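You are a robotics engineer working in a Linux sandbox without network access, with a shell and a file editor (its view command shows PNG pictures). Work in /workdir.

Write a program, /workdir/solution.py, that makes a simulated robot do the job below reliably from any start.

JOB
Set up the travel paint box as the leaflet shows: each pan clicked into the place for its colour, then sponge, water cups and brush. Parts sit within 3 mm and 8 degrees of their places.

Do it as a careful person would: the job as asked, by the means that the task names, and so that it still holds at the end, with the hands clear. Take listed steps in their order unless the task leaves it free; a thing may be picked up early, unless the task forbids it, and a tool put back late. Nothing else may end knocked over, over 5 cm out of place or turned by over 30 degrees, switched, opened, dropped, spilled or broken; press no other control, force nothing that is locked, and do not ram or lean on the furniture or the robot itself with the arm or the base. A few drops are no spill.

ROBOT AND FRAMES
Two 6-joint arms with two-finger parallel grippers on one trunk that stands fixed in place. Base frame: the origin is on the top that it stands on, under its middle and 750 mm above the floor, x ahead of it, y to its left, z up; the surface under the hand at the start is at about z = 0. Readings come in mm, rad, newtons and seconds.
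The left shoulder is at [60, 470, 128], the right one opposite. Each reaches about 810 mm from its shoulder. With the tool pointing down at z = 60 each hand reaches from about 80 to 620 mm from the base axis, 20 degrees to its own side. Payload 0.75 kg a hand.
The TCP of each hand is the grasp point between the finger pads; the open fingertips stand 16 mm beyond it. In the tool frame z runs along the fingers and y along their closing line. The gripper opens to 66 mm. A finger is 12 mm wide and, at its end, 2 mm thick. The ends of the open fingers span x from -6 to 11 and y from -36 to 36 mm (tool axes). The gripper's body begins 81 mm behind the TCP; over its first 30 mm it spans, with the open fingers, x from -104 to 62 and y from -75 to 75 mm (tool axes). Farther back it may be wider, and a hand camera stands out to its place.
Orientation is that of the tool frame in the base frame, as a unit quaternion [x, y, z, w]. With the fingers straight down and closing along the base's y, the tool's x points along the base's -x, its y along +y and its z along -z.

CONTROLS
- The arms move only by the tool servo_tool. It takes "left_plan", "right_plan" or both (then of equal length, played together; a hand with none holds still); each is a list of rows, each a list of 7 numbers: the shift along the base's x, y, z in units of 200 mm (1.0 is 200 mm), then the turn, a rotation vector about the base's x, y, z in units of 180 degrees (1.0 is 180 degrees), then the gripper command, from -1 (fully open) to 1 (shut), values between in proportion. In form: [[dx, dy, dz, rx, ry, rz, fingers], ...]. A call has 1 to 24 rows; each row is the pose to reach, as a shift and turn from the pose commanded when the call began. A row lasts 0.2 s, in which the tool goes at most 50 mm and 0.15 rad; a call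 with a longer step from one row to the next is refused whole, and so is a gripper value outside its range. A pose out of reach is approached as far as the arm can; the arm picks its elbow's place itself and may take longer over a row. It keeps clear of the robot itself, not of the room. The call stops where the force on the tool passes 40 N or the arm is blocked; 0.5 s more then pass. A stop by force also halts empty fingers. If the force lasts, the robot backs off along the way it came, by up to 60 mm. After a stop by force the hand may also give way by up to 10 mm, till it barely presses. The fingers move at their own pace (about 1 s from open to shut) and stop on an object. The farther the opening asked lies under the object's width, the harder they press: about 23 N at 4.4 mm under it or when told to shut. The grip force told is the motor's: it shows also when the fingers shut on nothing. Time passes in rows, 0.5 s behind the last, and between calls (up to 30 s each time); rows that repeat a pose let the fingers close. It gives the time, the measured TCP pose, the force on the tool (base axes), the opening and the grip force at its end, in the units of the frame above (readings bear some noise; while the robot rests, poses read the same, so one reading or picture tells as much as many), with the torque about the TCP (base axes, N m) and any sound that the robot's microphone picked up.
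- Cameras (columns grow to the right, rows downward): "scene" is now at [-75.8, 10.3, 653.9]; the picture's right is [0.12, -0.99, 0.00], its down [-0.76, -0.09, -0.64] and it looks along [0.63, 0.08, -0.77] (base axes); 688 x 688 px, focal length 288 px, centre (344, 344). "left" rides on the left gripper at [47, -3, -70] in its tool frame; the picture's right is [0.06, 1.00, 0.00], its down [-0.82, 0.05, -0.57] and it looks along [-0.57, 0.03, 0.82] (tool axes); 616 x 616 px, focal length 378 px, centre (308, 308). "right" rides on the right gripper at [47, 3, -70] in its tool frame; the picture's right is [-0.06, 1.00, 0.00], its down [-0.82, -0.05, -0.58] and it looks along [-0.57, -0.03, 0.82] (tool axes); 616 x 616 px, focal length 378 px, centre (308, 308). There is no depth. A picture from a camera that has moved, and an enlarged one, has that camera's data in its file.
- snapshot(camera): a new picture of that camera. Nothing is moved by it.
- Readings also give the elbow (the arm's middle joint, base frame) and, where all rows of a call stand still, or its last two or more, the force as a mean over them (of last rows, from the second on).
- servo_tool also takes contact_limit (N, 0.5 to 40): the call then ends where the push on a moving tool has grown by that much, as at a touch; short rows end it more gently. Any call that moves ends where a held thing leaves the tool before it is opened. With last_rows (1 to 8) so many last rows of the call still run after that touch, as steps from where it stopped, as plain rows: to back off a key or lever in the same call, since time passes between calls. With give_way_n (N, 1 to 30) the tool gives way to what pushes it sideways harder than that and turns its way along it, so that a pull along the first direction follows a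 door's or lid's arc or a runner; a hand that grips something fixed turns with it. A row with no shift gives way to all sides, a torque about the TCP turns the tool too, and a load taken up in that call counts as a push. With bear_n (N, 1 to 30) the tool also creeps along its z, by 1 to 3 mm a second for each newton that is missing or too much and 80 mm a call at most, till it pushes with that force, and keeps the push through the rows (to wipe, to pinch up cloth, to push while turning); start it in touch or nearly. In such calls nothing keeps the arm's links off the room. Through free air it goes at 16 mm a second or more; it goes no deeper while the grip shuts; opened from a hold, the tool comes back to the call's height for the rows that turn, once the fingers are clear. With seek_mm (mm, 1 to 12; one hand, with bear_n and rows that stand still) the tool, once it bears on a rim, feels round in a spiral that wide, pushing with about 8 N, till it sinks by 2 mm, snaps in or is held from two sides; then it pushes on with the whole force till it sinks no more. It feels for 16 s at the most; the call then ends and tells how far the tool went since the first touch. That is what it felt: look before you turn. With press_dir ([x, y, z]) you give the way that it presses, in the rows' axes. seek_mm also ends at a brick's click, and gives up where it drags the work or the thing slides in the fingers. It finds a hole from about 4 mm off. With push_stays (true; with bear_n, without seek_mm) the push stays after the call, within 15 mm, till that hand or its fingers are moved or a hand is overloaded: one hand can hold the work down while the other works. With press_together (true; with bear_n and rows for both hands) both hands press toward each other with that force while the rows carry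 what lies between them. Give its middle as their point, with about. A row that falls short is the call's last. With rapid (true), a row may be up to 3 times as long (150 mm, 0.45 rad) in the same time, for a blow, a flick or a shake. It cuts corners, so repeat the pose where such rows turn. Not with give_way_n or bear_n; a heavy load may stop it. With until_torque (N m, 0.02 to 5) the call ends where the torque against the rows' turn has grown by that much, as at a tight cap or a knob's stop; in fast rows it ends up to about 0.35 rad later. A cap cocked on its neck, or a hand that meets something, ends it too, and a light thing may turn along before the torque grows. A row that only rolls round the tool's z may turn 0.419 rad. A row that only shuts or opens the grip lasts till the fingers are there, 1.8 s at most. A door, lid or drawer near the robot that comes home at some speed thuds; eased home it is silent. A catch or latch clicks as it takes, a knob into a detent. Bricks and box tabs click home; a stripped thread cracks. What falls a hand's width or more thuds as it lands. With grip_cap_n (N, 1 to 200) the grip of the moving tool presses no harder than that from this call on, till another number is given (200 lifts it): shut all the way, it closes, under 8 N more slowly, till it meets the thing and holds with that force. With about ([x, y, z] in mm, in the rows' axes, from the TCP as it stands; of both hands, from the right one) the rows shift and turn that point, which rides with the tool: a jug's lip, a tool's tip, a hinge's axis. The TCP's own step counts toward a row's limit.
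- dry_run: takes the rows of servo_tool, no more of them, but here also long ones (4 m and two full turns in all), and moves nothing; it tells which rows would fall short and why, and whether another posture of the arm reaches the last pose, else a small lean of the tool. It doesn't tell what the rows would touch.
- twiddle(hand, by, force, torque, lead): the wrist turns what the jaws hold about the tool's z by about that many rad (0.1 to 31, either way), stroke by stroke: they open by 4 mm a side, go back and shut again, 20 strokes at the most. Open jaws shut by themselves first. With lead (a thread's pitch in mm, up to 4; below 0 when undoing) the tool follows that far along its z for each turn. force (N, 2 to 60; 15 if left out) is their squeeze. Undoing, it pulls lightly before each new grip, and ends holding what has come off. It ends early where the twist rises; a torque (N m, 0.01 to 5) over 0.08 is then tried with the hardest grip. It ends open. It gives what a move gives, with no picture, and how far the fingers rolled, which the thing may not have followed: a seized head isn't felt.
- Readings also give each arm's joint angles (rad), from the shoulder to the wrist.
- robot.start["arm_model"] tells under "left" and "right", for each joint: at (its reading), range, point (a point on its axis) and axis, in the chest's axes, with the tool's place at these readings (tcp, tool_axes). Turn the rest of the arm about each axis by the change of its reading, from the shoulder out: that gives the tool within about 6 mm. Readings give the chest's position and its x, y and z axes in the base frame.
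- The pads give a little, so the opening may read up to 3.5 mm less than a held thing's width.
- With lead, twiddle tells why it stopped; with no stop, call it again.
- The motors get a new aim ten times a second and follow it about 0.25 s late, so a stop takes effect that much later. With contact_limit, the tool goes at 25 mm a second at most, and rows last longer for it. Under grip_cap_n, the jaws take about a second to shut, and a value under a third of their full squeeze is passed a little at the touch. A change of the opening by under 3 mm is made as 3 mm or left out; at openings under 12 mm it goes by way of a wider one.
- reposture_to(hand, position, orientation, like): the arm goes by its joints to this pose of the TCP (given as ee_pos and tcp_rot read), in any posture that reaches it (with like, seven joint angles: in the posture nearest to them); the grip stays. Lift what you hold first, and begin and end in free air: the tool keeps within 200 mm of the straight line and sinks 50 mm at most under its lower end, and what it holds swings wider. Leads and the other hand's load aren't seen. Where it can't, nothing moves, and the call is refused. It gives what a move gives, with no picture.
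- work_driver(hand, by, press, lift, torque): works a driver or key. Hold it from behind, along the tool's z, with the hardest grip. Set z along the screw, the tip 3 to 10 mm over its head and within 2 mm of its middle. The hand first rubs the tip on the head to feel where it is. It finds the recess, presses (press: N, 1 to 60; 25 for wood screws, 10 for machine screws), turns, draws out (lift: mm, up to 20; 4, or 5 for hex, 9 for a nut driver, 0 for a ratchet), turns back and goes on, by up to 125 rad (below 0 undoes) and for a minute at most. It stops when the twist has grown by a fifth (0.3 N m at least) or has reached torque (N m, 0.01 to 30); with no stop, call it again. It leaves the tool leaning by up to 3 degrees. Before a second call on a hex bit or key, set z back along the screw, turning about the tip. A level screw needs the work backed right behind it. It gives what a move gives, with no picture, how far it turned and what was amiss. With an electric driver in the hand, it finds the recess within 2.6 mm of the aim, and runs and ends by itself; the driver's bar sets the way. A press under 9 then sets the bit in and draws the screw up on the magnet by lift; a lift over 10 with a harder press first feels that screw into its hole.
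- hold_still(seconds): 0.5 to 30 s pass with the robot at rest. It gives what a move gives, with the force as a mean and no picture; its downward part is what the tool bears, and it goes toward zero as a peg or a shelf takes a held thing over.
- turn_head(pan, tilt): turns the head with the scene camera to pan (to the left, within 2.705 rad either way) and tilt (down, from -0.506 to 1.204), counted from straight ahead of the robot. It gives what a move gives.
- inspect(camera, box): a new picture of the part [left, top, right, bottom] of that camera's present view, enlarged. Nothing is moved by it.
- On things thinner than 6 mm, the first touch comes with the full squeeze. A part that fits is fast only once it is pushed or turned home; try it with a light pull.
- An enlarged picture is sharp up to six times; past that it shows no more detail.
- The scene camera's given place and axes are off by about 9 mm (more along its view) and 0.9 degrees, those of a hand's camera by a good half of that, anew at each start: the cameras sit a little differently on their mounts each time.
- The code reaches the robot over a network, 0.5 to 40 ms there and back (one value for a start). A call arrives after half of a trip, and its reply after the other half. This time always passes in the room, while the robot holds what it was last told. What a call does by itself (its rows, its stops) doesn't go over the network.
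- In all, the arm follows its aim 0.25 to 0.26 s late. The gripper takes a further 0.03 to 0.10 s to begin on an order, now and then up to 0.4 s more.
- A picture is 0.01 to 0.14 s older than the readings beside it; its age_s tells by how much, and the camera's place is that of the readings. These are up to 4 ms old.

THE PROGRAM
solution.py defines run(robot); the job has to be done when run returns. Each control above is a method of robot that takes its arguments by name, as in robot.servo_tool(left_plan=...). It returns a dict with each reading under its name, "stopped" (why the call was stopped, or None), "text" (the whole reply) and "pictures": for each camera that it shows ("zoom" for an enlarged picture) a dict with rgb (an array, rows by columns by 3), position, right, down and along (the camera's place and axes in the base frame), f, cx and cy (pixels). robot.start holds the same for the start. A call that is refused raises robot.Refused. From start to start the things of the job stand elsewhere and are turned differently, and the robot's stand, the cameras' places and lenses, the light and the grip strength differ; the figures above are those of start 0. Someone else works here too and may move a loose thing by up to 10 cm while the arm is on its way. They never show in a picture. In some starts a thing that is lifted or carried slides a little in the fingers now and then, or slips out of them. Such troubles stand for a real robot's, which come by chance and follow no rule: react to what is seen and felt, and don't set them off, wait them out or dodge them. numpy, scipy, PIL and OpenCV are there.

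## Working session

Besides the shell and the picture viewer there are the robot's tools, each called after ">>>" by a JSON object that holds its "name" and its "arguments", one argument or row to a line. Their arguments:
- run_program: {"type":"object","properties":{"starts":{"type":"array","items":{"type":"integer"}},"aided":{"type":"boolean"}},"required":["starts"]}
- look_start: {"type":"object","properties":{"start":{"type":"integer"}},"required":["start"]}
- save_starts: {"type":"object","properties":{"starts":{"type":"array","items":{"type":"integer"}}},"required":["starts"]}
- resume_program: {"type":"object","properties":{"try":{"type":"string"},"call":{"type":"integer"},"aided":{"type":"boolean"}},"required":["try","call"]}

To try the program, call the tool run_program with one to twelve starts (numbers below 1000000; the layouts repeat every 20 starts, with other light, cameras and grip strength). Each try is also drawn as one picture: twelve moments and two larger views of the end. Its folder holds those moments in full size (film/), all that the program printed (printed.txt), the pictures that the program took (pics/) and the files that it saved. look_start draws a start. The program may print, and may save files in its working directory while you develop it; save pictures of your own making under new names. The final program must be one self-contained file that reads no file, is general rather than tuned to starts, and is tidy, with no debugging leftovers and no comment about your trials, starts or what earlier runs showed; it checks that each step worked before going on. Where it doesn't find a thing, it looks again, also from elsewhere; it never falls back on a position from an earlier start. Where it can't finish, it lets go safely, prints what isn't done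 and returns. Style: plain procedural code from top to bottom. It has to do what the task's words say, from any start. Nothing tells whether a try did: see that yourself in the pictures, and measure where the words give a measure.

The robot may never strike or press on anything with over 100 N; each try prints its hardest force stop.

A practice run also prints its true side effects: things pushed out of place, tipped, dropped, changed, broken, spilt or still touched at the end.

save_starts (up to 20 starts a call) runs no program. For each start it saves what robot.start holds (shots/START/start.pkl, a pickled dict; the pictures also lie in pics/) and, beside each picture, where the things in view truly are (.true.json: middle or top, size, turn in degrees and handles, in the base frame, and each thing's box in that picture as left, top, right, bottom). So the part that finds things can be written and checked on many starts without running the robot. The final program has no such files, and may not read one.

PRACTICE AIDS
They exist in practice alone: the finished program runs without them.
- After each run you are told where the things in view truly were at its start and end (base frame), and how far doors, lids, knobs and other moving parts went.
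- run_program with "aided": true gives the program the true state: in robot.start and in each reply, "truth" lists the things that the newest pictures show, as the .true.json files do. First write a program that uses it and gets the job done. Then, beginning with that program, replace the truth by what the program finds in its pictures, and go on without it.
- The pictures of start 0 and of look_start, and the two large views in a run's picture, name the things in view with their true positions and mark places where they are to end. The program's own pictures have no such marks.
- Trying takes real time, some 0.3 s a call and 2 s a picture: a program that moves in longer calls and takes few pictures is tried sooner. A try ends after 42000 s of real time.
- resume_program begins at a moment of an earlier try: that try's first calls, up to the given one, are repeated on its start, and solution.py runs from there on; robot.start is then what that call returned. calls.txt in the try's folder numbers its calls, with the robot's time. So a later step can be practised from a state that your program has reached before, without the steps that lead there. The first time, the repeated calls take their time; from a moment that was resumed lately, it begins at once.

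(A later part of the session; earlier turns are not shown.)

```bash
cd /workdir; cat src/p8_planning.py devhook.py summ.py tr.sh dev3.py sub.py build.sh
```

```text
# ---------------------------------------------------------------- planning grasps and ways

STEP_COST = 6.0
LOOK_HEIGHT = 35.0


def grasp_family(closing, width, points, depth=0.0, angles=range(0, 360, 10)):
    """Grasps that close along an axis of a thing, from all round it: tool pose, width, opening and cost.

    The fingertips lie by depth beyond one of the points; the first point is the best."""
    start = EY if closing[2] else EZ
    rows = []
    for angle in np.radians(angles):
        z = turn(angle * closing) @ start
        R = np.c_[np.cross(closing, z), closing, z]
        for point in np.array(points, float):
            cost = (np.linalg.norm(point - points[0]) / np.abs(np.subtract(points, points[0])).max()) ** 2
            T = pose(R, point + depth * z - R @ TIP)
            rows += [(T, width, width + 13, cost), (T, width, width + 7, cost + 0.8)]
    return rows


GRASPS = {kind: dict(zip(("T", "width", "opening", "cost"), map(np.array, zip(*rows)))) for kind, rows in {
    "pan": grasp_family(EY, 30, [(x, 0, z) for z in (0.5, 3, -2.5) for x in (0, 3, -3, 5.8, -5.8)])
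    + grasp_family(EX, 19, [(0, y, z) for z in (0.5, 3, -2.5) for y in (0, 8, -8)])
    + [row for way in (EZ, -EZ) for row in grasp_family(way, 12, [(0, 0, 0), (5, 0, 0), (-5, 0, 0)])],
    "sponge": grasp_family(EX, 16, [(0, y, 0) for y in (0, 13, -13, 26, -26)], -1.5)
    + grasp_family(EZ, 20, [(0, y, 0) for y in (0, 13, -13, 26, -26)], -0.5),
    "cup": grasp_family(EX, 34, [(0, 0, 5), (0, 0, -1)], 3),
    "brush": grasp_family(EX, 8.5, [(0, 0, z) for z in (-32, -22, -42, 12)], 2.5, range(55, 126, 5)),
}.items()}

# The ways in which a thing may be laid down between two grasps.
RESTS = {"pan": [np.eye(3), turn(np.pi / 2 * EY)], "sponge": [np.eye(3), turn(np.pi / 2 * EX)],
         "cup": [np.eye(3), turn(np.pi / 2 * EX)], "brush": [turn(np.pi / 2 * EX)]}


def room_for(solids, tools, gaps):
    """How clear of the solids the hand is in each of these poses, beyond what its far parts need."""
    local = HAND[:, :3] + np.multiply.outer(np.broadcast_to(gaps, len(tools)) / 2, HAND[:, 3:] * EY)
    X = local @ tools[:, :3, :3].transpose(0, 2, 1) + tools[:, None, :3, 3]
    needed = np.interp(HAND[:, 2], (-240, -60, 0, 16), (15, 5, 1, 0))
    room = np.full(len(tools), np.inf)
    for part in (HAND[:, 2] > -10, (HAND[:, 2] <= -10) & (HAND[:, 2] > -55), HAND[:, 2] <= -55):
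        points = np.ascontiguousarray(X[:, part])
        span = corners(points.min((0, 1)) - 35, points.max((0, 1)) + 35)
        for planes in solids:
            if (span @ planes[:, :3].T + planes[:, 3]).min(0).max() < 0:
                room = np.minimum(room, (clearance(planes, points) - needed[part]).min(1))
    return room


def fold(q):
    """How far the arm is folded up; from about 3.1 on, the hand comes too near to the arm's own base."""
    return q[..., 2] + 0.5 * q[..., 4]


def is_allowed(cell, hand, tool):
    """Whether the robot lets the tool go to this pose; a dry run tells where the arm is tightly folded."""
    goal = angles_for(cell, hand, shifted(tool, -2 * EZ))
    if goal is None or fold(goal) < 2.8:
        return goal is not None
    rows = rows_for(cell[hand], [forward(hand, q)[0] for q in straight(hand, read_angles(cell, hand), goal, 150)])
    return f" {len(rows)} (" not in cell["robot"].dry_run(**{hand + "_plan": rows})["text"]


def strain(cell, hand, tools):
    """What these tool poses cost the arm; infinite where it can't take them."""
    q = backward(hand, tools) - cell[hand]["errors"][:6]
    cost = (np.maximum(1.3 - q[:, 2], 0) / 0.35) ** 2 + (np.maximum(0.8 - q[:, 4], 0) / 0.3) ** 2
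    cost += (np.maximum(fold(q) - 2.95, 0) / 0.08) ** 2 + (q[:, 3] / 1.5) ** 2 + (q[:, 5] / 5) ** 2
    return np.where(((q > LOWEST + 0.1) & (q < HIGHEST - 0.1)).all(1), cost, np.inf)


def tool_costs(cell, tools, openings, solids, lean):
    """For each hand, what it costs to take these tool poses. A tool that leans by lean costs one."""
    tilt, roll = np.arccos(np.clip(-tools[:, 2, 2], -1, 1)), tools[:, 2, 1]
    costs = np.array([np.maximum(strain(cell, hand, tools), strain(cell, hand, shifted(tools, 45 * EZ))) for hand in SIDE])
    costs += np.where((tilt < 2.4 * lean) & (np.abs(roll) < 0.6), (tilt / lean) ** 2 + (roll / 0.3) ** 2, np.inf)
    fit = costs.min(0) < np.inf
    if fit.any():
        room = room_for(solids, tools[fit], np.broadcast_to(openings, len(tools))[fit])
        costs[:, fit] += np.where(room < -0.5, np.inf, (np.maximum(3 - room, 0) / 1.3) ** 2)
    return costs


def grasp_costs(cell, kind, T, solids, lean=0.5):
    """The cost for each hand, each pose that looks the same as T, and each grasp; and those poses."""
    grasps = GRASPS[kind]
    equals = T @ np.array([pose(R) for R in KINDS[kind]["same"]])
    tools = equals[:, None] @ grasps["T"]
    e, g = np.nonzero((tools[..., 2, 2] < -0.3) & (np.abs(tools[..., 2, 1]) < 0.6))
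    costs = np.full((2,) + tools.shape[:2], np.inf)
    costs[:, e, g] = tool_costs(cell, tools[e, g], grasps["opening"][g], solids, lean)
    return costs, equals


def free_spots(cell, thing):
    """Poses in which the thing can lie well apart from all else, on the table or on the board."""
    shape, poses = KINDS[thing["kind"]], []
    solids = obstacles(cell, thing)[2:]
    spots = [(-165, y) for y in range(-280, 281, 80)] + [(x, y) for x in (-40, 50) for y in (-250, -185, 185, 250)]
    for spot in apply(cell["box"], np.c_[spots, np.zeros(len(spots))]):
        for rest in RESTS[thing["kind"]]:
            alike = len([R for R in shape["same"] if np.allclose(rest @ R @ rest.T @ EZ, EZ)])
            for yaw in spins(8)[:max(1, 8 // alike)]:
                T = pose(yaw @ rest, (*spot[:2], ground(cell, spot) - (shape["hull"] @ rest[2]).min()))
                X = apply(T, shape["skin"])
                if least_clearance(solids, X) > 18 and np.ptp(ground(cell, X + 12 * unit(X - T[:3, 3]))) == 0:
                    poses.append(T)
    return poses


def plan_ways(cell, thing, aside):
    """For each hand and grasp: where to take the thing next, and the cost from there to its place.

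    The cheapest way may lead over free spots, to change hands or to turn the thing upright.
    With aside, any free spot will do."""
    kind, solids, gripping = thing["kind"], obstacles(cell, thing), GRASPS[thing["kind"]]["cost"]
    goals = [grasp_costs(cell, kind, cell["box"] @ thing["place"], solids, lean=0.25)]
    if aside or (grasp_costs(cell, kind, thing["T"], solids)[0].min(1) + goals[0][0].min(1) + gripping).min() > STEP_COST + 2:
        goals += [grasp_costs(cell, kind, T, solids) for T in free_spots(cell, thing)]
    tables = np.array([costs.min(1) for costs, _ in goals])
    poses = np.array([equals[costs.argmin(1)] for costs, equals in goals])
    values = np.r_[np.inf if aside else 0.0, np.full(len(goals) - 1, 0.0 if aside else np.inf)]
    for _ in range(3):
        onward = (tables + values[:, None, None]).min(0) + gripping
        values[1:] = np.minimum(values[1:], (tables[1:] + onward).min((1, 2)) + STEP_COST)
    totals = tables + values[:, None, None] + gripping
    best = totals.argmin(0)
    return {"cost": totals.min(0), "goal": np.take_along_axis(poses, best[None, ..., None, None], 0)[0], "final": best == 0}


def choose_move(cell, thing, ways, near=None):
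    """The best hand and grasp with which to begin one of these ways, or None.

    Grasps like those that have failed cost more, and so do those that are turned far from the pose near."""
    grasps = GRASPS[thing["kind"]]
    costs, equals = grasp_costs(cell, thing["kind"], thing["T"], obstacles(cell, thing))
    tools = equals[:, None] @ grasps["T"]

    def turned_from(T):
        return np.linalg.norm((tools - T)[..., :3, :3], axis=(2, 3))

    costs += ways["cost"][:, None] + sum(2.5 * (turned_from(T) < 0.3) for T in thing["failed"])
    if near is not None:
        costs += np.minimum(turned_from(near), 1.5)
    for _ in range(40):
        i, e, g = np.unravel_index(np.argmin(costs), costs.shape)
        if costs[i, e, g] == np.inf:
            break
        if is_allowed(cell, list(SIDE)[i], tools[e, g]):
            return {"hand": list(SIDE)[i], "tool": tools[e, g], "held": inverse(grasps["T"][g]), "width": grasps["width"][g],
                    "opening": grasps["opening"][g], "goal": ways["goal"][i, g], "final": ways["final"][i, g], "cost": costs[i, e, g]}
        costs[i][turned_from(tools[e, g]) < 0.05] = np.inf
    return None


def above(tool, height):
    """The tool pose raised by height, square to its fingers' closing line so that they touch nothing."""
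    return shifted(tool, height * unit(EZ - tool[2, 1] * tool[:3, 1]))


def raised_angles(cell, hand, T, height):
    """Angles for T raised to at least this height, drawn in towards the shoulder as far as that needs."""
    inward = unit(np.array([60, 470 * SIDE[hand], 0]) - T[:3, 3] * (1, 1, 0))
    tries = (angles_for(cell, hand, shifted(T, max(height - T[2, 3], 0) * EZ + d * inward)) for d in range(0, 99, 12))
    return next((q for q in tries if q is not None), None)


def travel(cell, hand, goal, thing=None, held=None):
    """Takes the tool, and the thing that it may hold, to the pose goal on a way that is clear."""
    solids = obstacles(cell, thing)
    gap, ways = max(gap_of(cell, hand), 33 * (1 - cell[hand]["grip"])), []
    start, end = read_angles(cell, hand), angles_for(cell, hand, goal)
    for height in (0, 85, 120, 170, 230):
        up, down = (raised_angles(cell, hand, T, height) for T in (true_pose(cell, hand), goal))
        if up is None or down is None or end is None:
            continue
        hub = angles_for(cell, hand, pose(DOWN, (280, 150 * SIDE[hand], max(height, 140))))
        for stations in ([up, down], [up, np.r_[hub[:5], (up[5] + down[5]) / 2], down]):
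            across = [q for a, b in zip(stations, stations[1:]) for q in straight(hand, a, b, 40)]
            tools = np.array([forward(hand, q + cell[hand]["errors"][:6])[0] for q in [up] + across])
            room = room_for(solids, tools, gap).min()
            if thing is not None:
                skin = apply(held, KINDS[thing["kind"]]["skin"])
                room = min(room, least_clearance(solids, np.vstack([apply(T, skin) for T in tools])))
            path = straight(hand, start, up, 22) + [up] + across + [down] + straight(hand, down, end, 22)
            ways.append((min(room, 20) - 0.05 * len(path), path))
    return bool(ways) and follow(cell, hand, max(ways, key=lambda way: way[0])[1])


# ================================================================ DEV ONLY
import pickle, time, traceback
LOG=[]; _f=open('trace.txt','w'); _t0=time.time(); NPIC=[2]
np.set_printoptions(linewidth=200,suppress=True,precision=1)
def D(A,B): return difference(A,B)*[1,1,1,57.3,57.3,57.3]
def tr(*a): print(*a,file=_f,flush=True)
_send=send
def send(cell, control, **arguments):
    reply=_send(cell,control,**arguments)
    d={k:v for k,v in reply.items() if k!='pictures'}; d.update(control=control,args=arguments,aim={h:cell[h]['aim'].copy() for h in SIDE}); LOG.append(d)
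    if 'out of reach' in reply['text']: tr('      !! call',len(LOG),[x for x in reply['text'].split('\n') if 'out of reach' in x])
    if reply.get('stopped') or reply.get('heard'): tr('      !! call',len(LOG),'t=%.0f'%reply['time'],'stopped',reply.get('stopped'),'heard',reply.get('heard'))
    return reply
_take_picture=take_picture
def take_picture(cell,camera,box=None):
    p=_take_picture(cell,camera,box); NPIC[0]+=1
    LOG.append(dict(control='picture',camera=camera,box=box,age=p.get('age_s'),n=NPIC[0],
        T=cell.get('head',{}).get('T') if camera=='scene' else true_pose(cell,camera)@mount(cell,camera),tool=None if camera=='scene' else true_pose(cell,camera),
        gap=None if camera=='scene' else cell['reply'][camera+'_finger_gap'],boxpose=cell.get('box'),things=[dict(t) for t in cell['things']],mount=None if camera=='scene' else mount(cell,camera),white=cell.get('head' if camera=='scene' else camera,{}).get('white')))
    return p
def wrap(name,after):
    f=globals()[name]
    def g(*a,**k):
        before={id(x):dict(x) for x in a if isinstance(x,dict)}; t=time.process_time(); before['n']=len(FITS)
        r=f(*a,**k); after(r,before,time.process_time()-t,*a,**k); return r
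    globals()[name]=g
tl=lambda T:np.degrees(np.arccos(np.clip(-T[2,2],-1,1)))
LAST={}
def _fm(r,b,t,*a,**k): LAST['fit']=r
def _keep(key):
    def f(r,b,t,*a,**k): LAST[key]=r
    return f
_fit_model=fit_model
FITS=[]
def fit_model(*a,**k):
    r=_fit_model(*a,**k); FITS.append(r); return r
wrap('seek_kind',_keep('seek')); wrap('refit_box',_keep('box')); wrap('has_colour',lambda r,b,t,v,th,T:LAST.update(col=colour_misfit(colour_of(v,th['kind'],T),th['name']))); LAST['col']=-1; wrap('is_allowed',lambda r,b,t,cell,h,T:r or tr('        not allowed',T[:3,3],T[:3,0]*10))
wrap('calibrate',lambda r,b,t,cell,h:tr('calibrate',h,r,len(cell['sightings']),cell[h]['errors']*np.r_[[57]*6,[1000]*6,1,1,1,57,57,57],'box',D(cell['box'],pose()),'white',cell[h]['white'],'cpu %.0f'%t))
wrap('identify',lambda r,b,t,cell,v:tr('identify pic',NPIC[0],'missing',[x['name'] for x in cell['things'] if x['T'] is None],'cpu %.0f'%t))
wrap('note_things',lambda r,b,t,cell,v:tr('  clutter',len(cell['clutter']),[(x['name'],x['T'][:3,3].round().tolist(),round(180-tl(x['T']))) for x in cell['things'] if x['T'] is not None and not x['done']]))
def _look(r,b,t,cell,h,th):
    T0=b[id(th)]['T']
    tr('    look pic',NPIC[0],th['name'],'SEATED' if th['seated'] else ('NOT THERE' if not r else 'moved %s at %s tilt %.0f'%(D(th['T'],T0),th['T'][:3,3],180-tl(th['T'])))+' share %.2f len %.0f col %.2f'%(*LAST['seek'][1:],LAST['col']))
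wrap('look_at',_look)
def _seated(r,b,t,v,box,th):
    T,share,L=FITS[-1]; P=box@th['place']
    tr('      seated?',th['name'],r,D(aligned(th['kind'],T,P),P),'share %.2f len %.0f col %.2f'%(share,L,colour_misfit(colour_of(v,th['kind'],T),th['name'])))
wrap('is_seated',_seated)
wrap('see_box',lambda r,b,t,cell,v:tr('      box',None if r is None else D(r,b[id(cell)]['box']),'share %.2f len %.0f'%LAST['box'][1:]))
wrap('see_held',lambda r,b,t,cell,h,v,th,meant:tr('    held pic',NPIC[0],None if r is None else D(r,meant),'share %.2f len %.0f'%max(FITS[b['n']:],key=merit)[1:],'gap',gap_of(cell,h)))
wrap('plan_ways',lambda r,b,t,cell,th,aside:tr(' plan',th['name'],'aside' if aside else '','cpu %.0f'%t,'call',len(LOG),'t=%.0f'%cell['reply']['time']))
wrap('pick_up',lambda m,b,t,cell,th,ways,mv:tr('  PICK',th['name'],'FAILED' if m is None else '%s w%d o%d tilt %.0f>%.0f %s cost %.1f gap %.1f'%(m['hand'],m['width'],m['opening'],tl(m['tool']),tl(m['goal']@inverse(m['held'])),'final' if m['final'] else m['goal'][:3,3],m['cost'],gap_of(cell,m['hand']))))
wrap('move_to',lambda r,b,t,cell,h,P,pace:tr('        move',r,D(true_pose(cell,h),P[-1]),'F',np.array(cell['reply'][h+'_wrist_force']),'z %.0f'%P[-1][2,3]))
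wrap('travel',lambda r,b,t,cell,h,G,*a:tr('        travel',h,r,D(true_pose(cell,h),G)))
wrap('set_gap',lambda r,b,t,cell,h,g,**k:tr('        gap',g,'->',gap_of(cell,h),cell['reply'][h+'_finger_force']))
wrap('push_down',lambda r,b,t,cell,h,q,F:tr('        push',F,r,'F',np.array(cell['reply'][h+'_wrist_force']),D(read_pose(cell,h),forward(h,q)[0])))
wrap('click_in',lambda r,b,t,cell,th:tr('  CLICK',th['name'],r))
wrap('spot_for',lambda r,b,t,*a:tr('  SPOT_FOR',None if r is None else r[:3,3]))
wrap('install',lambda r,b,t,cell,th:tr('== INSTALL',th['name'],th['done'],'cpu %.0f real %.0f'%(t,time.time()-_t0)))
wrap('get_ready',lambda r,b,t,cell:(LAST.update(cell=cell),tr('ready',r,'cpu %.0f real %.0f'%(t,time.time()-_t0))))
_run=run
def run(robot):
    try: _run(robot)
    except Exception: tr(traceback.format_exc()); print(traceback.format_exc()[-600:])
    pickle.dump(LOG,open('log.pkl','wb'))
    if 'cell' in LAST: pickle.dump({k:v for k,v in LAST['cell'].items() if k not in('robot','reply','bare')},open('cell.pkl','wb'))
    print('calls',len(LOG),'real %.0f cpu %.0f'%(time.time()-_t0,time.process_time()))
import sys,glob,re
for pat in sys.argv[1:]:
  for d in sorted(glob.glob('runs/'+pat+'*')):
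    try: t=open(d+'/trace.txt').read()
    except: continue
    print('=====',d,open(d+'/printed.txt').read().strip()[-300:].replace('\n',' | '))
    for blk in re.split(r'(?<=\n)(?<=\d\n)(?= plan)',t)[:0]: pass
    cur=[]
    for l in t.split('\n'):
        cur.append(l)
        if l.startswith('== INSTALL') or l.startswith('ready') :
            s='\n'.join(cur); n=lambda k:s.count(k)
            ev={k:v for k,v in dict(picks=n('  PICK')-n(' FAILED'),pickfail=n(' FAILED'),lowers=len(re.findall('held pic',s)),notthere=n('NOT THERE'),search=n('identify'),stop=len(re.findall(r'stopped (?!None)',s)),reach=n('out of reach'),clickfail=len(re.findall('CLICK \\w+ False',s)),spot=n('SPOT_FOR'),pop=n('pop'),thud=n('thud'),heldnone=len(re.findall(r'held pic \d+ None',s)),boxnone=n('box None'),unseated=len(re.findall(r'seated\? [a-z ]+ \[?False',s)),denied=n('not allowed')).items() if v}
            usual=ev.get('picks',0)<=1 and ev.get('lowers',0)<=3 and set(ev)<={'picks','lowers'} and 'True' in l
            if l.startswith('ready'): usual=ev=={'search':1}
            if not usual: print('  ',l.replace('== INSTALL ','').split(' cpu')[0],' '.join('%s=%d'%kv for kv in ev.items()),'pics',re.findall(r'pic (\d+)',s)[:1])
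            cur=[]
    for l in cur:
        if 'False' in l or 'Error' in l: print('   END',l[:140])
#!/bin/bash
# condensed trace of a run
grep -v "^        \(move\|travel\|gap\|push\)\|      box \[\|clutter" runs/$1*/trace.txt -h | cut -c1-${2:-150}
from dev2 import *
np.set_printoptions(linewidth=200,suppress=True,precision=2)
_c={}
def runlog(d):
    if d not in _c:
        L=pickle.load(open(d+'/log.pkl','rb')); fs=sorted(glob.glob(d+'/pics/*.png'),key=lambda f:(int(os.path.basename(f).split('_')[0]),f))
        fs=[f for f in fs[3:]]; P=[l for l in L if l['control']=='picture']
        _c[d]=(L,P,fs)
    return _c[d]
def pic(d,n):
    L,P,fs=runlog(d); l=[l for l in P if l['n']==n][0]
    if len(fs)!=len(P): print('count mismatch',len(fs),len(P))
    p=loadpic(fs[n-3]); v=make_view(p,l['T'] if l['T'] is not None else camera_pose(p)); v['white']=l['white']
    if l['tool'] is not None: v['solids']=[moved_solid(l['tool'],s) for s in finger_solids(l['gap'])]
    cell=dict(box=l['boxpose'],things=l['things'],clutter=[])
    return v,cell,l
def thing(cell,name): return [t for t in cell['things'] if t['name']==name][0]
def D(A,B): return difference(A,B)*[1,1,1,57.3,57.3,57.3]
if __name__=='__main__':
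    import sys
    d=glob.glob('runs/'+sys.argv[1]+'*')[0]
    show([np.uint8(pic(d,int(n))[0]['rgb']) for n in sys.argv[2:]],3,None if len(sys.argv)<6 else 500)
def sub(fn,a,b):
    fn=[f for f in __import__('glob').glob('/workdir/src/'+fn+'*')][0] if len(fn)==2 else fn
    s=open(fn).read(); assert s.count(a)==1,(fn,a,s.count(a)); open(fn,'w').write(s.replace(a,b))
def subdef(fn,name,new):
    import re
    fn=[f for f in __import__('glob').glob('/workdir/src/'+fn+'*')][0] if len(fn)==2 else fn
    s=open(fn).read(); m=re.search(r'^def '+name+r'\(.*?(?=^\S|\Z)',s,re.S|re.M); assert m,(fn,name)
    old=m.group(0); tail=old[len(old.rstrip('\n')):]
    open(fn,'w').write(s.replace(old,new.strip('\n')+tail if new.strip() else ''))
#!/bin/bash
cd /workdir; cat src/p[0-9]*.py > core.py; cat core.py $1 > solution.py
```

```bash
cd /workdir; python summ.py 017 | cut -c1-200
```

```text
===== runs/017_start40 Not done: purple, red, yellow, pink, orange, white, black, brown, teal, grey, green, blue, sponge, back cup, front cup, brush | calls 2685 real 7658 cpu 1559
   red True picks=2 lowers=3 pics ['37']
   yellow True picks=3 pickfail=1 lowers=4 notthere=1 search=1 denied=2 pics ['45']
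   orange True picks=2 lowers=3 pics ['71']
   white True picks=2 lowers=3 pics ['79']
   grey True picks=1 pickfail=1 lowers=2 boxnone=1 pics ['102']
   sponge True picks=2 pickfail=1 lowers=4 boxnone=1 unseated=2 pics ['118']
   brush True picks=1 pickfail=1 lowers=2 boxnone=3 pics ['135']
   brush False picks=6 pickfail=2 lowers=12 notthere=2 search=16 boxnone=24 unseated=3 pics ['148']
   purple False picks=2 pickfail=6 lowers=9 search=2 stop=2 pop=1 boxnone=20 unseated=14 pics ['212']
   red False pickfail=8 boxnone=15 pics ['241']
   yellow False picks=7 pickfail=1 lowers=41 notthere=1 search=1 spot=2 pop=1 boxnone=48 pics ['256']
   pink False picks=8 lowers=35 notthere=1 search=4 spot=6 pop=2 heldnone=2 boxnone=34 pics ['327']
   orange False picks=7 pickfail=1 lowers=54 spot=4 pop=1 boxnone=61 pics ['389']
   white False picks=8 lowers=38 search=1 stop=2 clickfail=5 pop=1 boxnone=42 unseated=2 pics ['458']
   black True picks=1 lowers=8 pop=1 boxnone=8 pics ['524']
   brown False picks=6 pickfail=2 lowers=12 stop=8 clickfail=2 boxnone=22 pics ['535']
   teal False picks=2 lowers=4 notthere=1 search=16 stop=2 clickfail=1 spot=1 boxnone=4 pics ['563']
   grey False pickfail=8 notthere=8 search=7 pics ['595']
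   green False search=16 pics ['666']
   blue False pickfail=8 notthere=1 pics ['682']
   back cup False picks=8 lowers=62 spot=2 heldnone=1 boxnone=72 pics ['690']
   front cup False picks=7 pickfail=1 lowers=48 notthere=1 search=1 spot=3 heldnone=7 boxnone=52 pics ['768']
   brush False pickfail=8 notthere=2 search=19 boxnone=1 pics ['839']
   END       seated? black False [-0.4  1.8  0.   0.6  1.1 -3.4] share 0.06 len 165 col 0.83
   END       seated? sponge False [-0.2  1.5  0.2  0.6  1.1  0.4] share 0.11 len 183 col 0.74
===== runs/017_start41 Not done: pink, blue, brush | calls 1083 real 2541 cpu 402
   pink False picks=8 lowers=47 stop=4 clickfail=2 spot=12 unseated=9 pics ['48']
   orange True picks=2 lowers=3 pics ['113']
   teal True picks=1 pickfail=1 lowers=8 unseated=1 pics ['136']
   green True picks=1 pickfail=1 lowers=2 boxnone=3 pics ['153']
   blue False pickfail=1 notthere=1 search=15 pics ['159']
   sponge True picks=1 pickfail=1 lowers=2 boxnone=1 pics ['182']
   back cup True picks=1 lowers=2 boxnone=1 pics ['187']
   brush True picks=1 pickfail=6 lowers=2 notthere=4 search=4 boxnone=3 pics ['195']
   pink False pickfail=2 notthere=2 search=24 unseated=3 pics ['245']
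   blue False search=16 pics ['292']
   brush True pickfail=4 notthere=3 search=3 boxnone=4 pics ['308']
   pink False pickfail=8 notthere=6 search=34 clickfail=1 boxnone=5 unseated=4 pics ['345']
   blue False search=15 pics ['430']
   brush False pickfail=2 notthere=1 boxnone=1 unseated=1 pics ['445']
===== runs/017_start43 Not done: purple, red, yellow, pink, orange, white, black, brown, grey, green, sponge, back cup, front cup, brush | calls 4285 real 13969 cpu 3251
   purple True picks=3 lowers=4 pics ['32']
   white True picks=2 lowers=3 pics ['65']
   grey True picks=2 lowers=3 pics ['88']
   green True picks=1 pickfail=1 lowers=2 boxnone=2 pics ['96']
   back cup True picks=1 pickfail=1 lowers=2 boxnone=1 pics ['111']
   front cup True picks=2 lowers=3 pics ['116']
   brush False picks=1 pickfail=4 lowers=2 notthere=5 search=40 boxnone=3 unseated=3 pics ['123']
   purple False picks=1 pickfail=5 search=17 stop=2 pop=1 boxnone=7 unseated=15 pics ['214']
   red False pickfail=8 boxnone=8 pics ['245']
   yellow False picks=6 pickfail=2 lowers=34 search=1 stop=2 spot=4 pop=1 boxnone=40 pics ['253']
   pink False picks=2 pickfail=6 lowers=2 notthere=2 search=1 stop=6 boxnone=1 denied=5 pics ['308']
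   orange False picks=4 pickfail=4 lowers=27 stop=2 spot=3 pop=1 boxnone=29 pics ['329']
   white False picks=7 pickfail=1 lowers=43 notthere=1 search=2 spot=3 pop=1 boxnone=52 pics ['368']
   black False picks=2 pickfail=6 lowers=16 notthere=1 search=1 pop=2 boxnone=33 pics ['435']
   brown False picks=7 pickfail=1 lowers=48 spot=2 pop=1 boxnone=58 pics ['476']
   teal True picks=6 pickfail=2 lowers=48 stop=2 clickfail=1 pop=5 boxnone=60 pics ['539']
   grey False picks=6 pickfail=2 lowers=31 search=1 stop=2 spot=3 pop=1 boxnone=32 pics ['609']
   green False picks=2 pickfail=6 lowers=11 notthere=3 search=2 stop=2 spot=2 pop=1 boxnone=17 pics ['655']
   blue False picks=1 pickfail=7 lowers=1 notthere=1 search=2 stop=2 boxnone=14 pics ['700']
   sponge False pickfail=8 notthere=8 search=7 boxnone=9 pics ['723']
   back cup False picks=8 lowers=16 boxnone=31 pics ['789']
   front cup False picks=8 lowers=41 spot=1 heldnone=1 boxnone=53 pics ['821']
   brush False pickfail=8 notthere=3 search=2 boxnone=11 pics ['878']
   purple False picks=2 pickfail=4 lowers=1 notthere=3 stop=2 boxnone=3 unseated=1 pics ['907']
   red False pickfail=8 notthere=3 search=4 stop=6 pics ['922']
   yellow False picks=8 lowers=50 spot=4 boxnone=54 denied=2 pics ['955']
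   pink False picks=3 pickfail=5 lowers=6 notthere=5 search=6 pop=1 boxnone=11 pics ['1028']
   orange False picks=5 pickfail=3 lowers=33 notthere=1 search=1 boxnone=45 pics ['1086']
   white False picks=6 pickfail=2 lowers=39 notthere=2 search=3 stop=2 spot=5 boxnone=39 pics ['1149']
   black False picks=8 lowers=64 boxnone=79 pics ['1220']
   brown False pickfail=8 notthere=4 search=5 stop=2 denied=1 pics ['1308']
   teal True picks=3 pickfail=3 lowers=5 notthere=2 search=2 pop=1 boxnone=10 unseated=1 pics ['1351']
   grey False picks=1 pickfail=5 lowers=1 notthere=4 boxnone=4 unseated=3 pics ['1376']
   green False pickfail=1 notthere=1 boxnone=1 pics ['1387']
   blue True picks=2 pickfail=2 lowers=10 notthere=1 search=1 pop=1 boxnone=13 unseated=2 pics ['1388']
   sponge False picks=7 pickfail=1 lowers=20 spot=4 heldnone=1 boxnone=14 pics ['1415']
   front cup True picks=1 lowers=2 boxnone=1 pics ['1455']
   brush True picks=1 lowers=2 unseated=1 pics ['1459']
   END       seated? back cup False [ 2.  -0.5  0.   1.4  6.4  0. ] share 0.90 len 185 col 0.07
   END       seated? front cup False [ 1.4 -0.4  0.5 -0.6  2.4  0. ] share 0.19 len 166 col 0.25
   END       seated? brush False [ 0.3 -2.4  0.4  6.5 -0.1  3.4] share 0.58 len 303 col 0.25
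===== runs/017_start45 Not done: brush | calls 488 real 860 cpu 104
   brown True picks=2 lowers=3 denied=2 pics ['67']
   green True picks=1 pickfail=1 lowers=2 boxnone=2 pics ['85']
   sponge True picks=1 lowers=2 boxnone=1 pics ['96']
   brush True picks=1 lowers=2 boxnone=2 pics ['108']
   brush True picks=1 pickfail=1 lowers=2 search=1 boxnone=3 unseated=2 pics ['120']
   brush False pickfail=1 notthere=1 search=19 unseated=1 pics ['135']
```

```bash
cd /workdir; ./tr.sh 017_start40 170 | head -90
```

```text
calibrate left True 9 [ 0.3  0.2 -0.4 -0.  -2.5 -0.  -0.  -0.6  0.8  4.3  2.8 -0.   3.7  0.6 -2.3  0.3 -0.4 -0.1] box [299.7  88.5  18.    0.    0.   -0.1] white [180.3 1
calibrate right True 18 [ 1.  -0.4 -0.3 -2.4 -3.   6.   0.   0.5  0.9 10.6  0.9 -0.   3.8 -3.5 -4.6 -0.3 -0.1  0.1] box [301.9  90.6  18.    0.    0.    0.1] white [165.7
identify pic 31 missing [] cpu 32
ready True cpu 52 real 189
 plan purple  cpu 0 call 59 t=123
    look pic 32 purple moved [ 0.4  2.   0.2  0.8 -0.4 -0.3] at [ 378.5 -175.7   19.3] tilt 1 share 0.90 len 183 col 0.07
  PICK purple right w19 o32 tilt 9>10 final cost 2.9 gap 18.1
    held pic 33 [-1.6 -0.  -1.   0.1 -1.   0.3] share 0.84 len 112 gap 18.1
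    held pic 34 [-1.5 -0.  -1.3 -0.1 -1.1  0.2] share 0.81 len 115 gap 18.1
      seated? purple [ True] [ 0.3  0.4  0.7  0.5 -0.7 -0.8] share 0.92 len 163 col 0.27
    look pic 35 purple SEATED
      seated? purple [ True] [ 0.2  0.5  0.8  0.5 -0.1 -0.6] share 0.92 len 170 col 0.21
    look pic 36 purple SEATED
      !! call 81 t=200 stopped None heard snap
  CLICK purple True
== INSTALL purple True cpu 2 real 257
 plan red  cpu 7 call 82 t=202
    look pic 37 red moved [ 1.2 -1.3 -0.   4.8 -5.1  3. ] at [206.8 406.7  15.2] tilt 36 share 0.94 len 158 col 0.44
  PICK red left w30 o43 tilt 33>40 [352.3 341.6  19. ] cost 15.9 gap 29.2
    held pic 38 [ 1.4 -0.1  0.4  0.9  4.7 -0.9] share 0.96 len 162 gap 29.2
    look pic 39 red moved [  -0.2   -0.2   -1.    -3.1   -2.5 -179.6] at [352.4 341.1  18. ] tilt 3 share 0.95 len 183 col 0.12
 plan red  cpu 0 call 94 t=236
    look pic 40 red moved [  -0.2    0.5    0.5   -3.5   -2.5 -179.8] at [352.2 341.6  18.5] tilt 0 share 0.95 len 216 col 0.22
  PICK red left w19 o32 tilt 0>0 final cost 0.1 gap 18.1
    held pic 41 [-0.3 -0.  -1.5 -0.  -0.4 -0.1] share 0.87 len 171 gap 18.1
    held pic 42 [-0.3  0.1 -1.6 -0.  -0.4 -0.4] share 0.92 len 160 gap 18.1
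      seated? red [ True] [ 0.4  0.2  0.7  0.5  0.8 -0.2] share 0.94 len 196 col 0.33
    look pic 43 red SEATED
      seated? red [ True] [ 0.2 -0.2  0.8  0.8 -0.3 -0.6] share 0.94 len 177 col 0.14
    look pic 44 red SEATED
      !! call 113 t=270 stopped None heard snap
  CLICK red True
== INSTALL red True cpu 10 real 343
 plan yellow  cpu 7 call 114 t=272
    look pic 45 yellow NOT THERE share 0.85 len 94 col 1.59
  PICK yellow FAILED
identify pic 53 missing [] cpu 48
 plan yellow  cpu 8 call 127 t=297
        not allowed [149.8 179.   18.2] [ 6.6 -3.9  6.4]
    look pic 54 yellow moved [  0.2  -0.1  -0.5  -1.7  -1.3 179.7] at [164.5 171.1   5.6] tilt 180 share 0.83 len 151 col 0.24
        not allowed [150.2 179.2  17.6] [ 6.6 -3.8  6.5]
  PICK yellow left w30 o43 tilt 50>40 [260.1 275.9  22.5] cost 25.3 gap 29.2
    held pic 55 [-1.1 -0.1  1.  -0.1 -0.3  0.1] share 0.82 len 122 gap 29.2
    look pic 56 yellow moved [-0.2  0.2 -0.7 -0.3  0.6 -0.6] at [260.7 276.1  22.6] tilt 91 share 0.91 len 139 col 0.25
 plan yellow  cpu 7 call 141 t=357
    look pic 57 yellow moved [ 0.7  0.1 -0.8  0.1 -0.5 -0.2] at [261.4 276.2  21.8] tilt 90 share 0.85 len 243 col 0.32
  PICK yellow left w30 o43 tilt 50>40 [135.4 210.3   6. ] cost 11.7 gap 29.1
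    held pic 58 [-0.6 -0.  -0.1  0.2  1.5 -0.2] share 0.95 len 151 gap 29.1
    look pic 59 yellow moved [ 0.   0.1 -0.1  2.  -1.8 -0.2] at [135.1 210.    5.9] tilt 2 share 0.95 len 182 col 0.25
 plan yellow  cpu 0 call 155 t=392
    look pic 60 yellow moved [   0.2    0.3    0.2    3.4    3.  -179.9] at [135.4 210.3   6.2] tilt 0 share 0.89 len 240 col 0.39
  PICK yellow left w30 o43 tilt 0>0 final cost 0.1 gap 29.1
    held pic 61 [-0.5 -0.  -0.7 -0.2 -0.5 -0.1] share 0.94 len 209 gap 29.1
    held pic 62 [-0.4 -0.  -0.9 -0.2 -0.2 -0.1] share 0.88 len 205 gap 29.1
      seated? yellow [ True] [ 0.3 -0.2  1.1  0.5  0.  -0.2] share 0.87 len 212 col 0.25
    look pic 63 yellow SEATED
      seated? yellow [ True] [ 0.3 -0.2  1.1  0.4 -0.8 -0.1] share 0.89 len 164 col 0.26
    look pic 64 yellow SEATED
      !! call 173 t=423 stopped None heard snap
  CLICK yellow True
== INSTALL yellow True cpu 76 real 510
 plan pink  cpu 0 call 174 t=425
    look pic 65 pink moved [ -0.3  -2.   -0.3   0.9   0.1 179.6] at [412.4 358.9  18.6] tilt 0 share 0.93 len 240 col 0.09
  PICK pink left w30 o43 tilt 0>0 final cost 0.1 gap 29.1
    held pic 66 [ 0.1 -0.1 -2.4  0.2 -0.5 -0.1] share 0.89 len 209 gap 29.1
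    held pic 67 [ 0.2 -0.1 -2.5  0.2 -0.4 -0.1] share 0.93 len 209 gap 29.1
    held pic 68 [ 0.2 -0.1 -2.5  0.4 -0.4 -0.1] share 0.93 len 209 gap 29.2
      seated? pink [ True] [-0.1  0.1  0.6  0.6  0.6 -0.3] share 0.88 len 210 col 0.07
    look pic 69 pink SEATED
      seated? pink [ True] [-0.1  0.   0.5  0.9  0.3 -0.1] share 0.85 len 185 col 0.16
    look pic 70 pink SEATED
      !! call 197 t=464 stopped None heard snap
  CLICK pink True
== INSTALL pink True cpu 2 real 540
 plan orange  cpu 6 call 198 t=466
    look pic 71 orange moved [ 1.4  2.2  1.9  5.3 -4.8 -2.9] at [ 376.6 -231.1   15.2] tilt 38 share 0.91 len 160 col 0.23
  PICK orange right w19 o32 tilt 18>20 [136.6 -28.9   6. ] cost 7.4 gap 18.4
    held pic 72 [-0.3 -0.  -0.8 -1.   5.4  0.4] share 0.94 len 145 gap 18.4
    look pic 73 orange moved [-0.9 -0.1  0.2 -0.   0.3  0.4] at [137. -30.   6.] tilt 0 share 0.91 len 183 col 0.19
 plan orange  cpu 0 call 212 t=506
    look pic 74 orange moved [-0.1  0.7  0.9  0.3  0.2  0.1] at [136.9 -29.3   6.9] tilt 0 share 0.92 len 240 col 0.26
  PICK orange left w30 o43 tilt 0>0 final cost 0.1 gap 29.2
    held pic 75 [-1.2 -0.  -1.2  0.  -0.4  0.1] share 0.83 len 209 gap 29.2
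    held pic 76 [-1.1 -0.  -1.2 -0.  -0.1  0.1] share 0.96 len 207 gap 29.2
      seated? orange [ True] [ 0.4 -0.1  1.2  1.2 -0.1 -0.1] share 0.88 len 212 col 0.21
    look pic 77 orange SEATED
      seated? orange [ True] [ 0.4 -0.3  0.9  1.1 -0.5 -0.1] share 0.89 len 181 col 0.31
    look pic 78 orange SEATED
      !! call 231 t=543 stopped None heard snap
  CLICK orange True
```

```bash
cd /workdir; grep -n "INSTALL blue" runs/017_start40/trace.txt | head -1; awk '/INSTALL blue/{f=1} f' runs/017_start40/trace.txt | grep -v "^        \(travel\|gap\|push\)\|clutter" | cut -c1-150 | head -130
```

```text
484:== INSTALL blue True cpu 1 real 833
== INSTALL blue True cpu 1 real 833
 plan sponge  cpu 0 call 402 t=877
    look pic 118 sponge moved [-0.9 -1.5  0.5  0.5 -0.7  0.1] at [487.1 361.5  23.4] tilt 0 share 0.91 len 173 col 0.08
        move True [ 1.1  0.5  0.9 -0.   0.   0.2] F [ 1.2 -0.4  2. ] z 41
        move True [-0.3  0.1  0.2  0.1  0.2 -0. ] F [ 0.1 -0.1 -3. ] z 66
  PICK sponge left w16 o29 tilt 0>0 final cost 0.1 gap 12.2
    held pic 119 [ 3.  -0.5  8.5 -0.5 -2.4  0.1] share 0.83 len 113 gap 12.2
      box [-0.3 -0.8  5.2 -4.8 -1.1 -0.1] share 0.55 len 574
        move True [-0.3 -0.8 -0.4  0.2 -0.2 -0.4] F [ 2.5 -3.3 -0.4] z 58
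    held pic 120 [  2.2   0.2   1.    0.3 -11.1   0.2] share 0.85 len 99 gap 12.2
      box [ 0.  -1.   1.4 -1.2  0.3  0.1] share 0.63 len 456
        move True [ 0.3 -1.4  1.9 -0.  -0.1  0.1] F [-0.2 -0.5  8.5] z 40
        move True [-0.2  0.   0.7 -0.  -0.1  0.2] F [ 0.4  1.1 -3.1] z 77
      box None share 0.28 len 820
    look pic 121 sponge moved [  3.7   1.3   6.2   0.3 179.2  -1.9] at [305.5 184.1  31.1] tilt 1 share 0.84 len 173 col 0.05
 plan sponge  cpu 0 call 417 t=906
      box [ 0.6 -0.6  0.4 -0.3 -1.4  0.1] share 0.67 len 561
      seated? sponge False [-0.5  0.9  2.3  0.5 -3.7  0.2] share 0.86 len 177 col 0.08
    look pic 122 sponge moved [ 0.3  0.2 -0.5 -0.  -0.2  0.3] at [305.8 184.4  30.5] tilt 1 share 0.79 len 174 col 0.08
        move True [-1.1  0.   0.3 -0.   0.  -0.3] F [ 0.3 -0.4  2.1] z 48
        move True [-0.5 -1.  -0.4  0.3  0.  -0.1] F [-0.7  0.3 -2.8] z 73
  PICK sponge left w16 o29 tilt 1>0 final cost 0.1 gap 12.8
    held pic 123 [ -2.7  -0.1   4.3  -0.3 -15.    1.7] share 0.75 len 109 gap 12.8
      box [-0.   0.4  1.6 -1.9 -1.2  0.1] share 0.58 len 464
        move True [ 0.8 -1.  -0.3 -0.1 -0.2 -0.1] F [-3.4  2.8 -0.1] z 54
    held pic 124 [-1.5  0.6  0.5  0.9 -7.6  0.7] share 0.82 len 96 gap 12.8
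      box [ 1.  -0.5 -1.9  1.6 -0.   0.3] share 0.58 len 398
        move True [0.1 0.3 0.9 0.1 0.  0.1] F [ 0.2 -0.7  3.7] z 42
        move True [-0.1 -0.4  0.5 -0.1 -0.1  0. ] F [-0.4  0.1 -2.9] z 76
      box [-1.8  0.6  2.8 -3.  -4.  -0.6] share 0.65 len 528
      seated? sponge False [ 0.4 -0.7  2.6  1.4  1.7  0.3] share 0.93 len 175 col 0.09
    look pic 125 sponge moved [  -1.    -0.     5.6    0.7 -179.6   -1.7] at [300.9 184.2  30.8] tilt 1 share 0.84 len 183 col 0.08
 plan sponge  cpu 0 call 431 t=930
      box [ 1.  -0.7  1.9 -2.3 -2.6 -0.1] share 0.58 len 615
      seated? sponge [ True] [0.1 0.5 2.  2.2 1.6 0.7] share 0.94 len 174 col 0.09
    look pic 126 sponge SEATED
  PICK sponge FAILED
== INSTALL sponge True cpu 3 real 887
 plan back cup  cpu 0 call 433 t=933
    look pic 127 back cup moved [ -0.2   1.7   0.9   0.4   0.  161.4] at [407.4 -94.6  28.3] tilt 0 share 0.89 len 222 col 0.21
        move True [-0.2  1.3  0.3 -0.   0.   0. ] F [0.8 0.9 1.1] z 47
        move True [ 0.6  0.1 -0.6  0.1 -0.   0. ] F [-0.4  0.  -2.5] z 72
  PICK back cup right w34 o47 tilt 10>10 final cost 0.7 gap 33.1
    held pic 128 [-2.4  0.  -4.  -0.2 -0.6  0. ] share 0.87 len 182 gap 33.1
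      box [ 0.4  2.   0.3 -1.  -0.8 -0.1] share 0.58 len 423
        move True [ 0.4 -1.  -1.1 -0.1 -0.1  0.1] F [0.7 0.9 2.4] z 56
    held pic 129 [-2.3  0.  -4.  -0.2 -0.6  0. ] share 0.88 len 182 gap 33.1
      box [-2.5 -0.4  4.4  1.3 -0.1  1.6] share 0.70 len 328
        move True [ 0.8  0.6  0.7  0.3 -0.1  0. ] F [1.1 2.  4.7] z 44
        move True [ 0.2 -0.1 -2.2 -0.1 -0.1 -0.1] F [-1.   0.3 -3. ] z 78
      box [ 2.8  0.6 -0.4 -1.6 -0.4 -1.8] share 0.56 len 475
      seated? back cup [ True] [ 0.9  0.7 -1.4  1.1  0.3 -0. ] share 0.91 len 177 col 0.22
    look pic 130 back cup SEATED
== INSTALL back cup True cpu 1 real 909
 plan front cup  cpu 0 call 448 t=960
    look pic 131 front cup moved [ 1.2  2.4  0.9 -0.2 -0.4 67.6] at [ 207.  -210.4   28. ] tilt 0 share 0.86 len 220 col 0.11
        move True [-0.4 -0.8  0.1 -0.1  0.   0.2] F [0.7 0.5 1.7] z 46
        move True [-1.  -0.7  0.7  0.2 -0.1  0. ] F [-0.1 -0.4 -4.1] z 71
  PICK front cup right w34 o47 tilt 0>0 final cost 0.5 gap 32.5
    held pic 132 [-0.8  0.  -1.6  0.2 -0.3 -0. ] share 0.76 len 180 gap 32.5
      box [-0.1 -0.  -0.3 -1.7 -0.5  0.3] share 0.68 len 388
        move True [ 0.8 -0.9 -1.5  0.1  0.1  0. ] F [-2.2 -6.2 -0.7] z 58
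    held pic 133 [-0.8  0.  -1.6  0.1 -0.3 -0. ] share 0.84 len 180 gap 32.5
      box [-0.8  0.5  2.5  0.3 -0.   0.5] share 0.59 len 378
        move True [ 0.3 -0.3  0.6  0.2  0.1 -0.3] F [0.7 1.5 6.6] z 46
        move True [-0.3 -0.5 -0.4 -0.   0.1 -0.1] F [ 0.1 -1.1 -1.8] z 80
      box [-0.5 -0.3  5.7  2.8  0.1  0.3] share 0.66 len 574
      seated? front cup [ True] [-0.1  0.1 -0.3 -3.   0.   0. ] share 0.93 len 177 col 0.09
    look pic 134 front cup SEATED
== INSTALL front cup True cpu 1 real 934
 plan brush  cpu 0 call 462 t=983
    look pic 135 brush moved [-0.5  1.9  0.7  1.1 -0.   0. ] at [ 476.9 -121.3   28.7] tilt 89 share 0.60 len 233 col 0.19
        move True [ 1.6  0.7  1.1 -0.2 -0.3 -0.1] F [1.3 0.2 0.9] z 42
        move True [ 0.  -0.2 -0.7  0.2 -0.1  0.2] F [ 0.   0.3 -1.6] z 67
  PICK brush right w8 o15 tilt 11>10 final cost 3.7 gap 7.6
    held pic 136 [ 1.2 -0.1 -1.4  0.1  0.2  0.3] share 0.70 len 152 gap 7.6
      box None share 0.45 len 444
        move True [ 0.  -0.8 -0.1 -0.3  0.1  0.1] F [ 0.1 -0.7  1.6] z 52
    held pic 137 [ 1.  -0.  -1.1  0.1  0.2  0.3] share 0.64 len 152 gap 7.6
      box None share 0.44 len 383
        move True [-0.1  0.2  2.   0.  -0.1  0. ] F [ 1.5  2.2 11.7] z 41
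        move True [-0.9 -0.5 -0.8 -0.2  0.1 -0.1] F [-1.2  0.2 -2.9] z 75
      box None share 0.32 len 635
    look pic 138 brush moved [-0.2  2.  -1.3  0.4  0.1 -0.1] at [301.1  95.9  28.6] tilt 90 share 0.67 len 230 col 0.22
 plan brush  cpu 0 call 476 t=1006
      box [-0.1 -1.9  1.2 -0.2 -0.6 -0.3] share 0.59 len 765
      seated? brush [ True] [-0.3  1.6  0.2  0.8  0.   0.2] share 0.80 len 273 col 0.21
    look pic 139 brush SEATED
  PICK brush FAILED
== INSTALL brush True cpu 3 real 969
      seated? purple [ True] [-0.1  0.6 -0.1  1.   1.  -0.2] share 0.75 len 163 col 0.11
      seated? red [ True] [ 0.   0.9 -0.3  1.7  1.2  0.4] share 0.78 len 164 col 0.12
      seated? yellow [ True] [-0.3  0.9  0.2  0.9  0.5  0.1] share 0.76 len 165 col 0.04
      seated? pink [ True] [-0.2  0.7  0.   1.2  3.2  0.4] share 0.75 len 163 col 0.09
      seated? orange [ True] [-0.3  0.8  0.2  0.7  1.   0.2] share 0.82 len 164 col 0.12
      seated? white [ True] [-0.2  1.1 -0.3 -0.7  2.4  0.5] share 0.82 len 131 col 0.03
      seated? black [ True] [-0.5  0.4  0.6  1.   1.2 -0.4] share 0.89 len 165 col 0.09
      seated? brown [ True] [-0.6  0.6  0.4  0.8  2.1  0.5] share 0.85 len 167 col 0.03
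      seated? teal [ True] [-0.4  0.8  0.5  0.7  0.8  0.2] share 0.85 len 166 col 0.04
      seated? grey [ True] [-0.6  0.6  0.3  1.3  2.7  0.4] share 0.83 len 166 col 0.02
      seated? green [ True] [-0.4  0.7  0.4  1.1  0.8  0.3] share 0.84 len 166 col 0.02
      seated? blue [ True] [-0.3  0.8  0.4  0.1  0.8  0.2] share 0.86 len 167 col 0.03
      seated? sponge [ True] [ 0.2  0.8  0.3  1.2  0.1 -0.1] share 0.78 len 181 col 0.10
      seated? back cup [ True] [ 0.3  0.5  0.3  0.4  0.6 -0. ] share 0.91 len 169 col 0.08
      seated? front cup [ True] [-0.4 -0.1  0.7  0.3  0.5 -0. ] share 0.89 len 169 col 0.07
      seated? brush False [-0.5  1.9  0.3  5.9  0.2  3.9] share 0.58 len 303 col 0.12
identify pic 148 missing ['brush'] cpu 3
identify pic 149 missing ['brush'] cpu 1
identify pic 150 missing ['brush'] cpu 1
identify pic 151 missing ['brush'] cpu 2
identify pic 152 missing ['brush'] cpu 2
identify pic 153 missing ['brush'] cpu 3
identify pic 154 missing [] cpu 1
 plan brush  cpu 0 call 504 t=1061
      box [-23.5  -1.7 -14.9   1.5   3.8  -0.2] share 0.74 len 168
      seated? brush False [ 0.  0.  0. -0.  0.  0.] share 0.00 len 0 col 0.53
    look pic 155 brush NOT THERE share 0.15 len 31 col 0.07
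  PICK brush FAILED
identify pic 163 missing ['brush'] cpu 3
identify pic 164 missing ['brush'] cpu 2
identify pic 165 missing ['brush'] cpu 1
identify pic 166 missing ['brush'] cpu 2
identify pic 167 missing ['brush'] cpu 1
identify pic 168 missing ['brush'] cpu 2
identify pic 169 missing [] cpu 2
 plan brush  cpu 0 call 529 t=1112
      box [ 9.5  0.4  6.  -0.6  0.4  0.3] share 0.61 len 212
      seated? brush False [ 0.  0.  0. -0.  0. -0.] share 0.00 len 0 col 0.54
    look pic 170 brush NOT THERE share 0.41 len 189 col 0.07
  PICK brush FAILED
```

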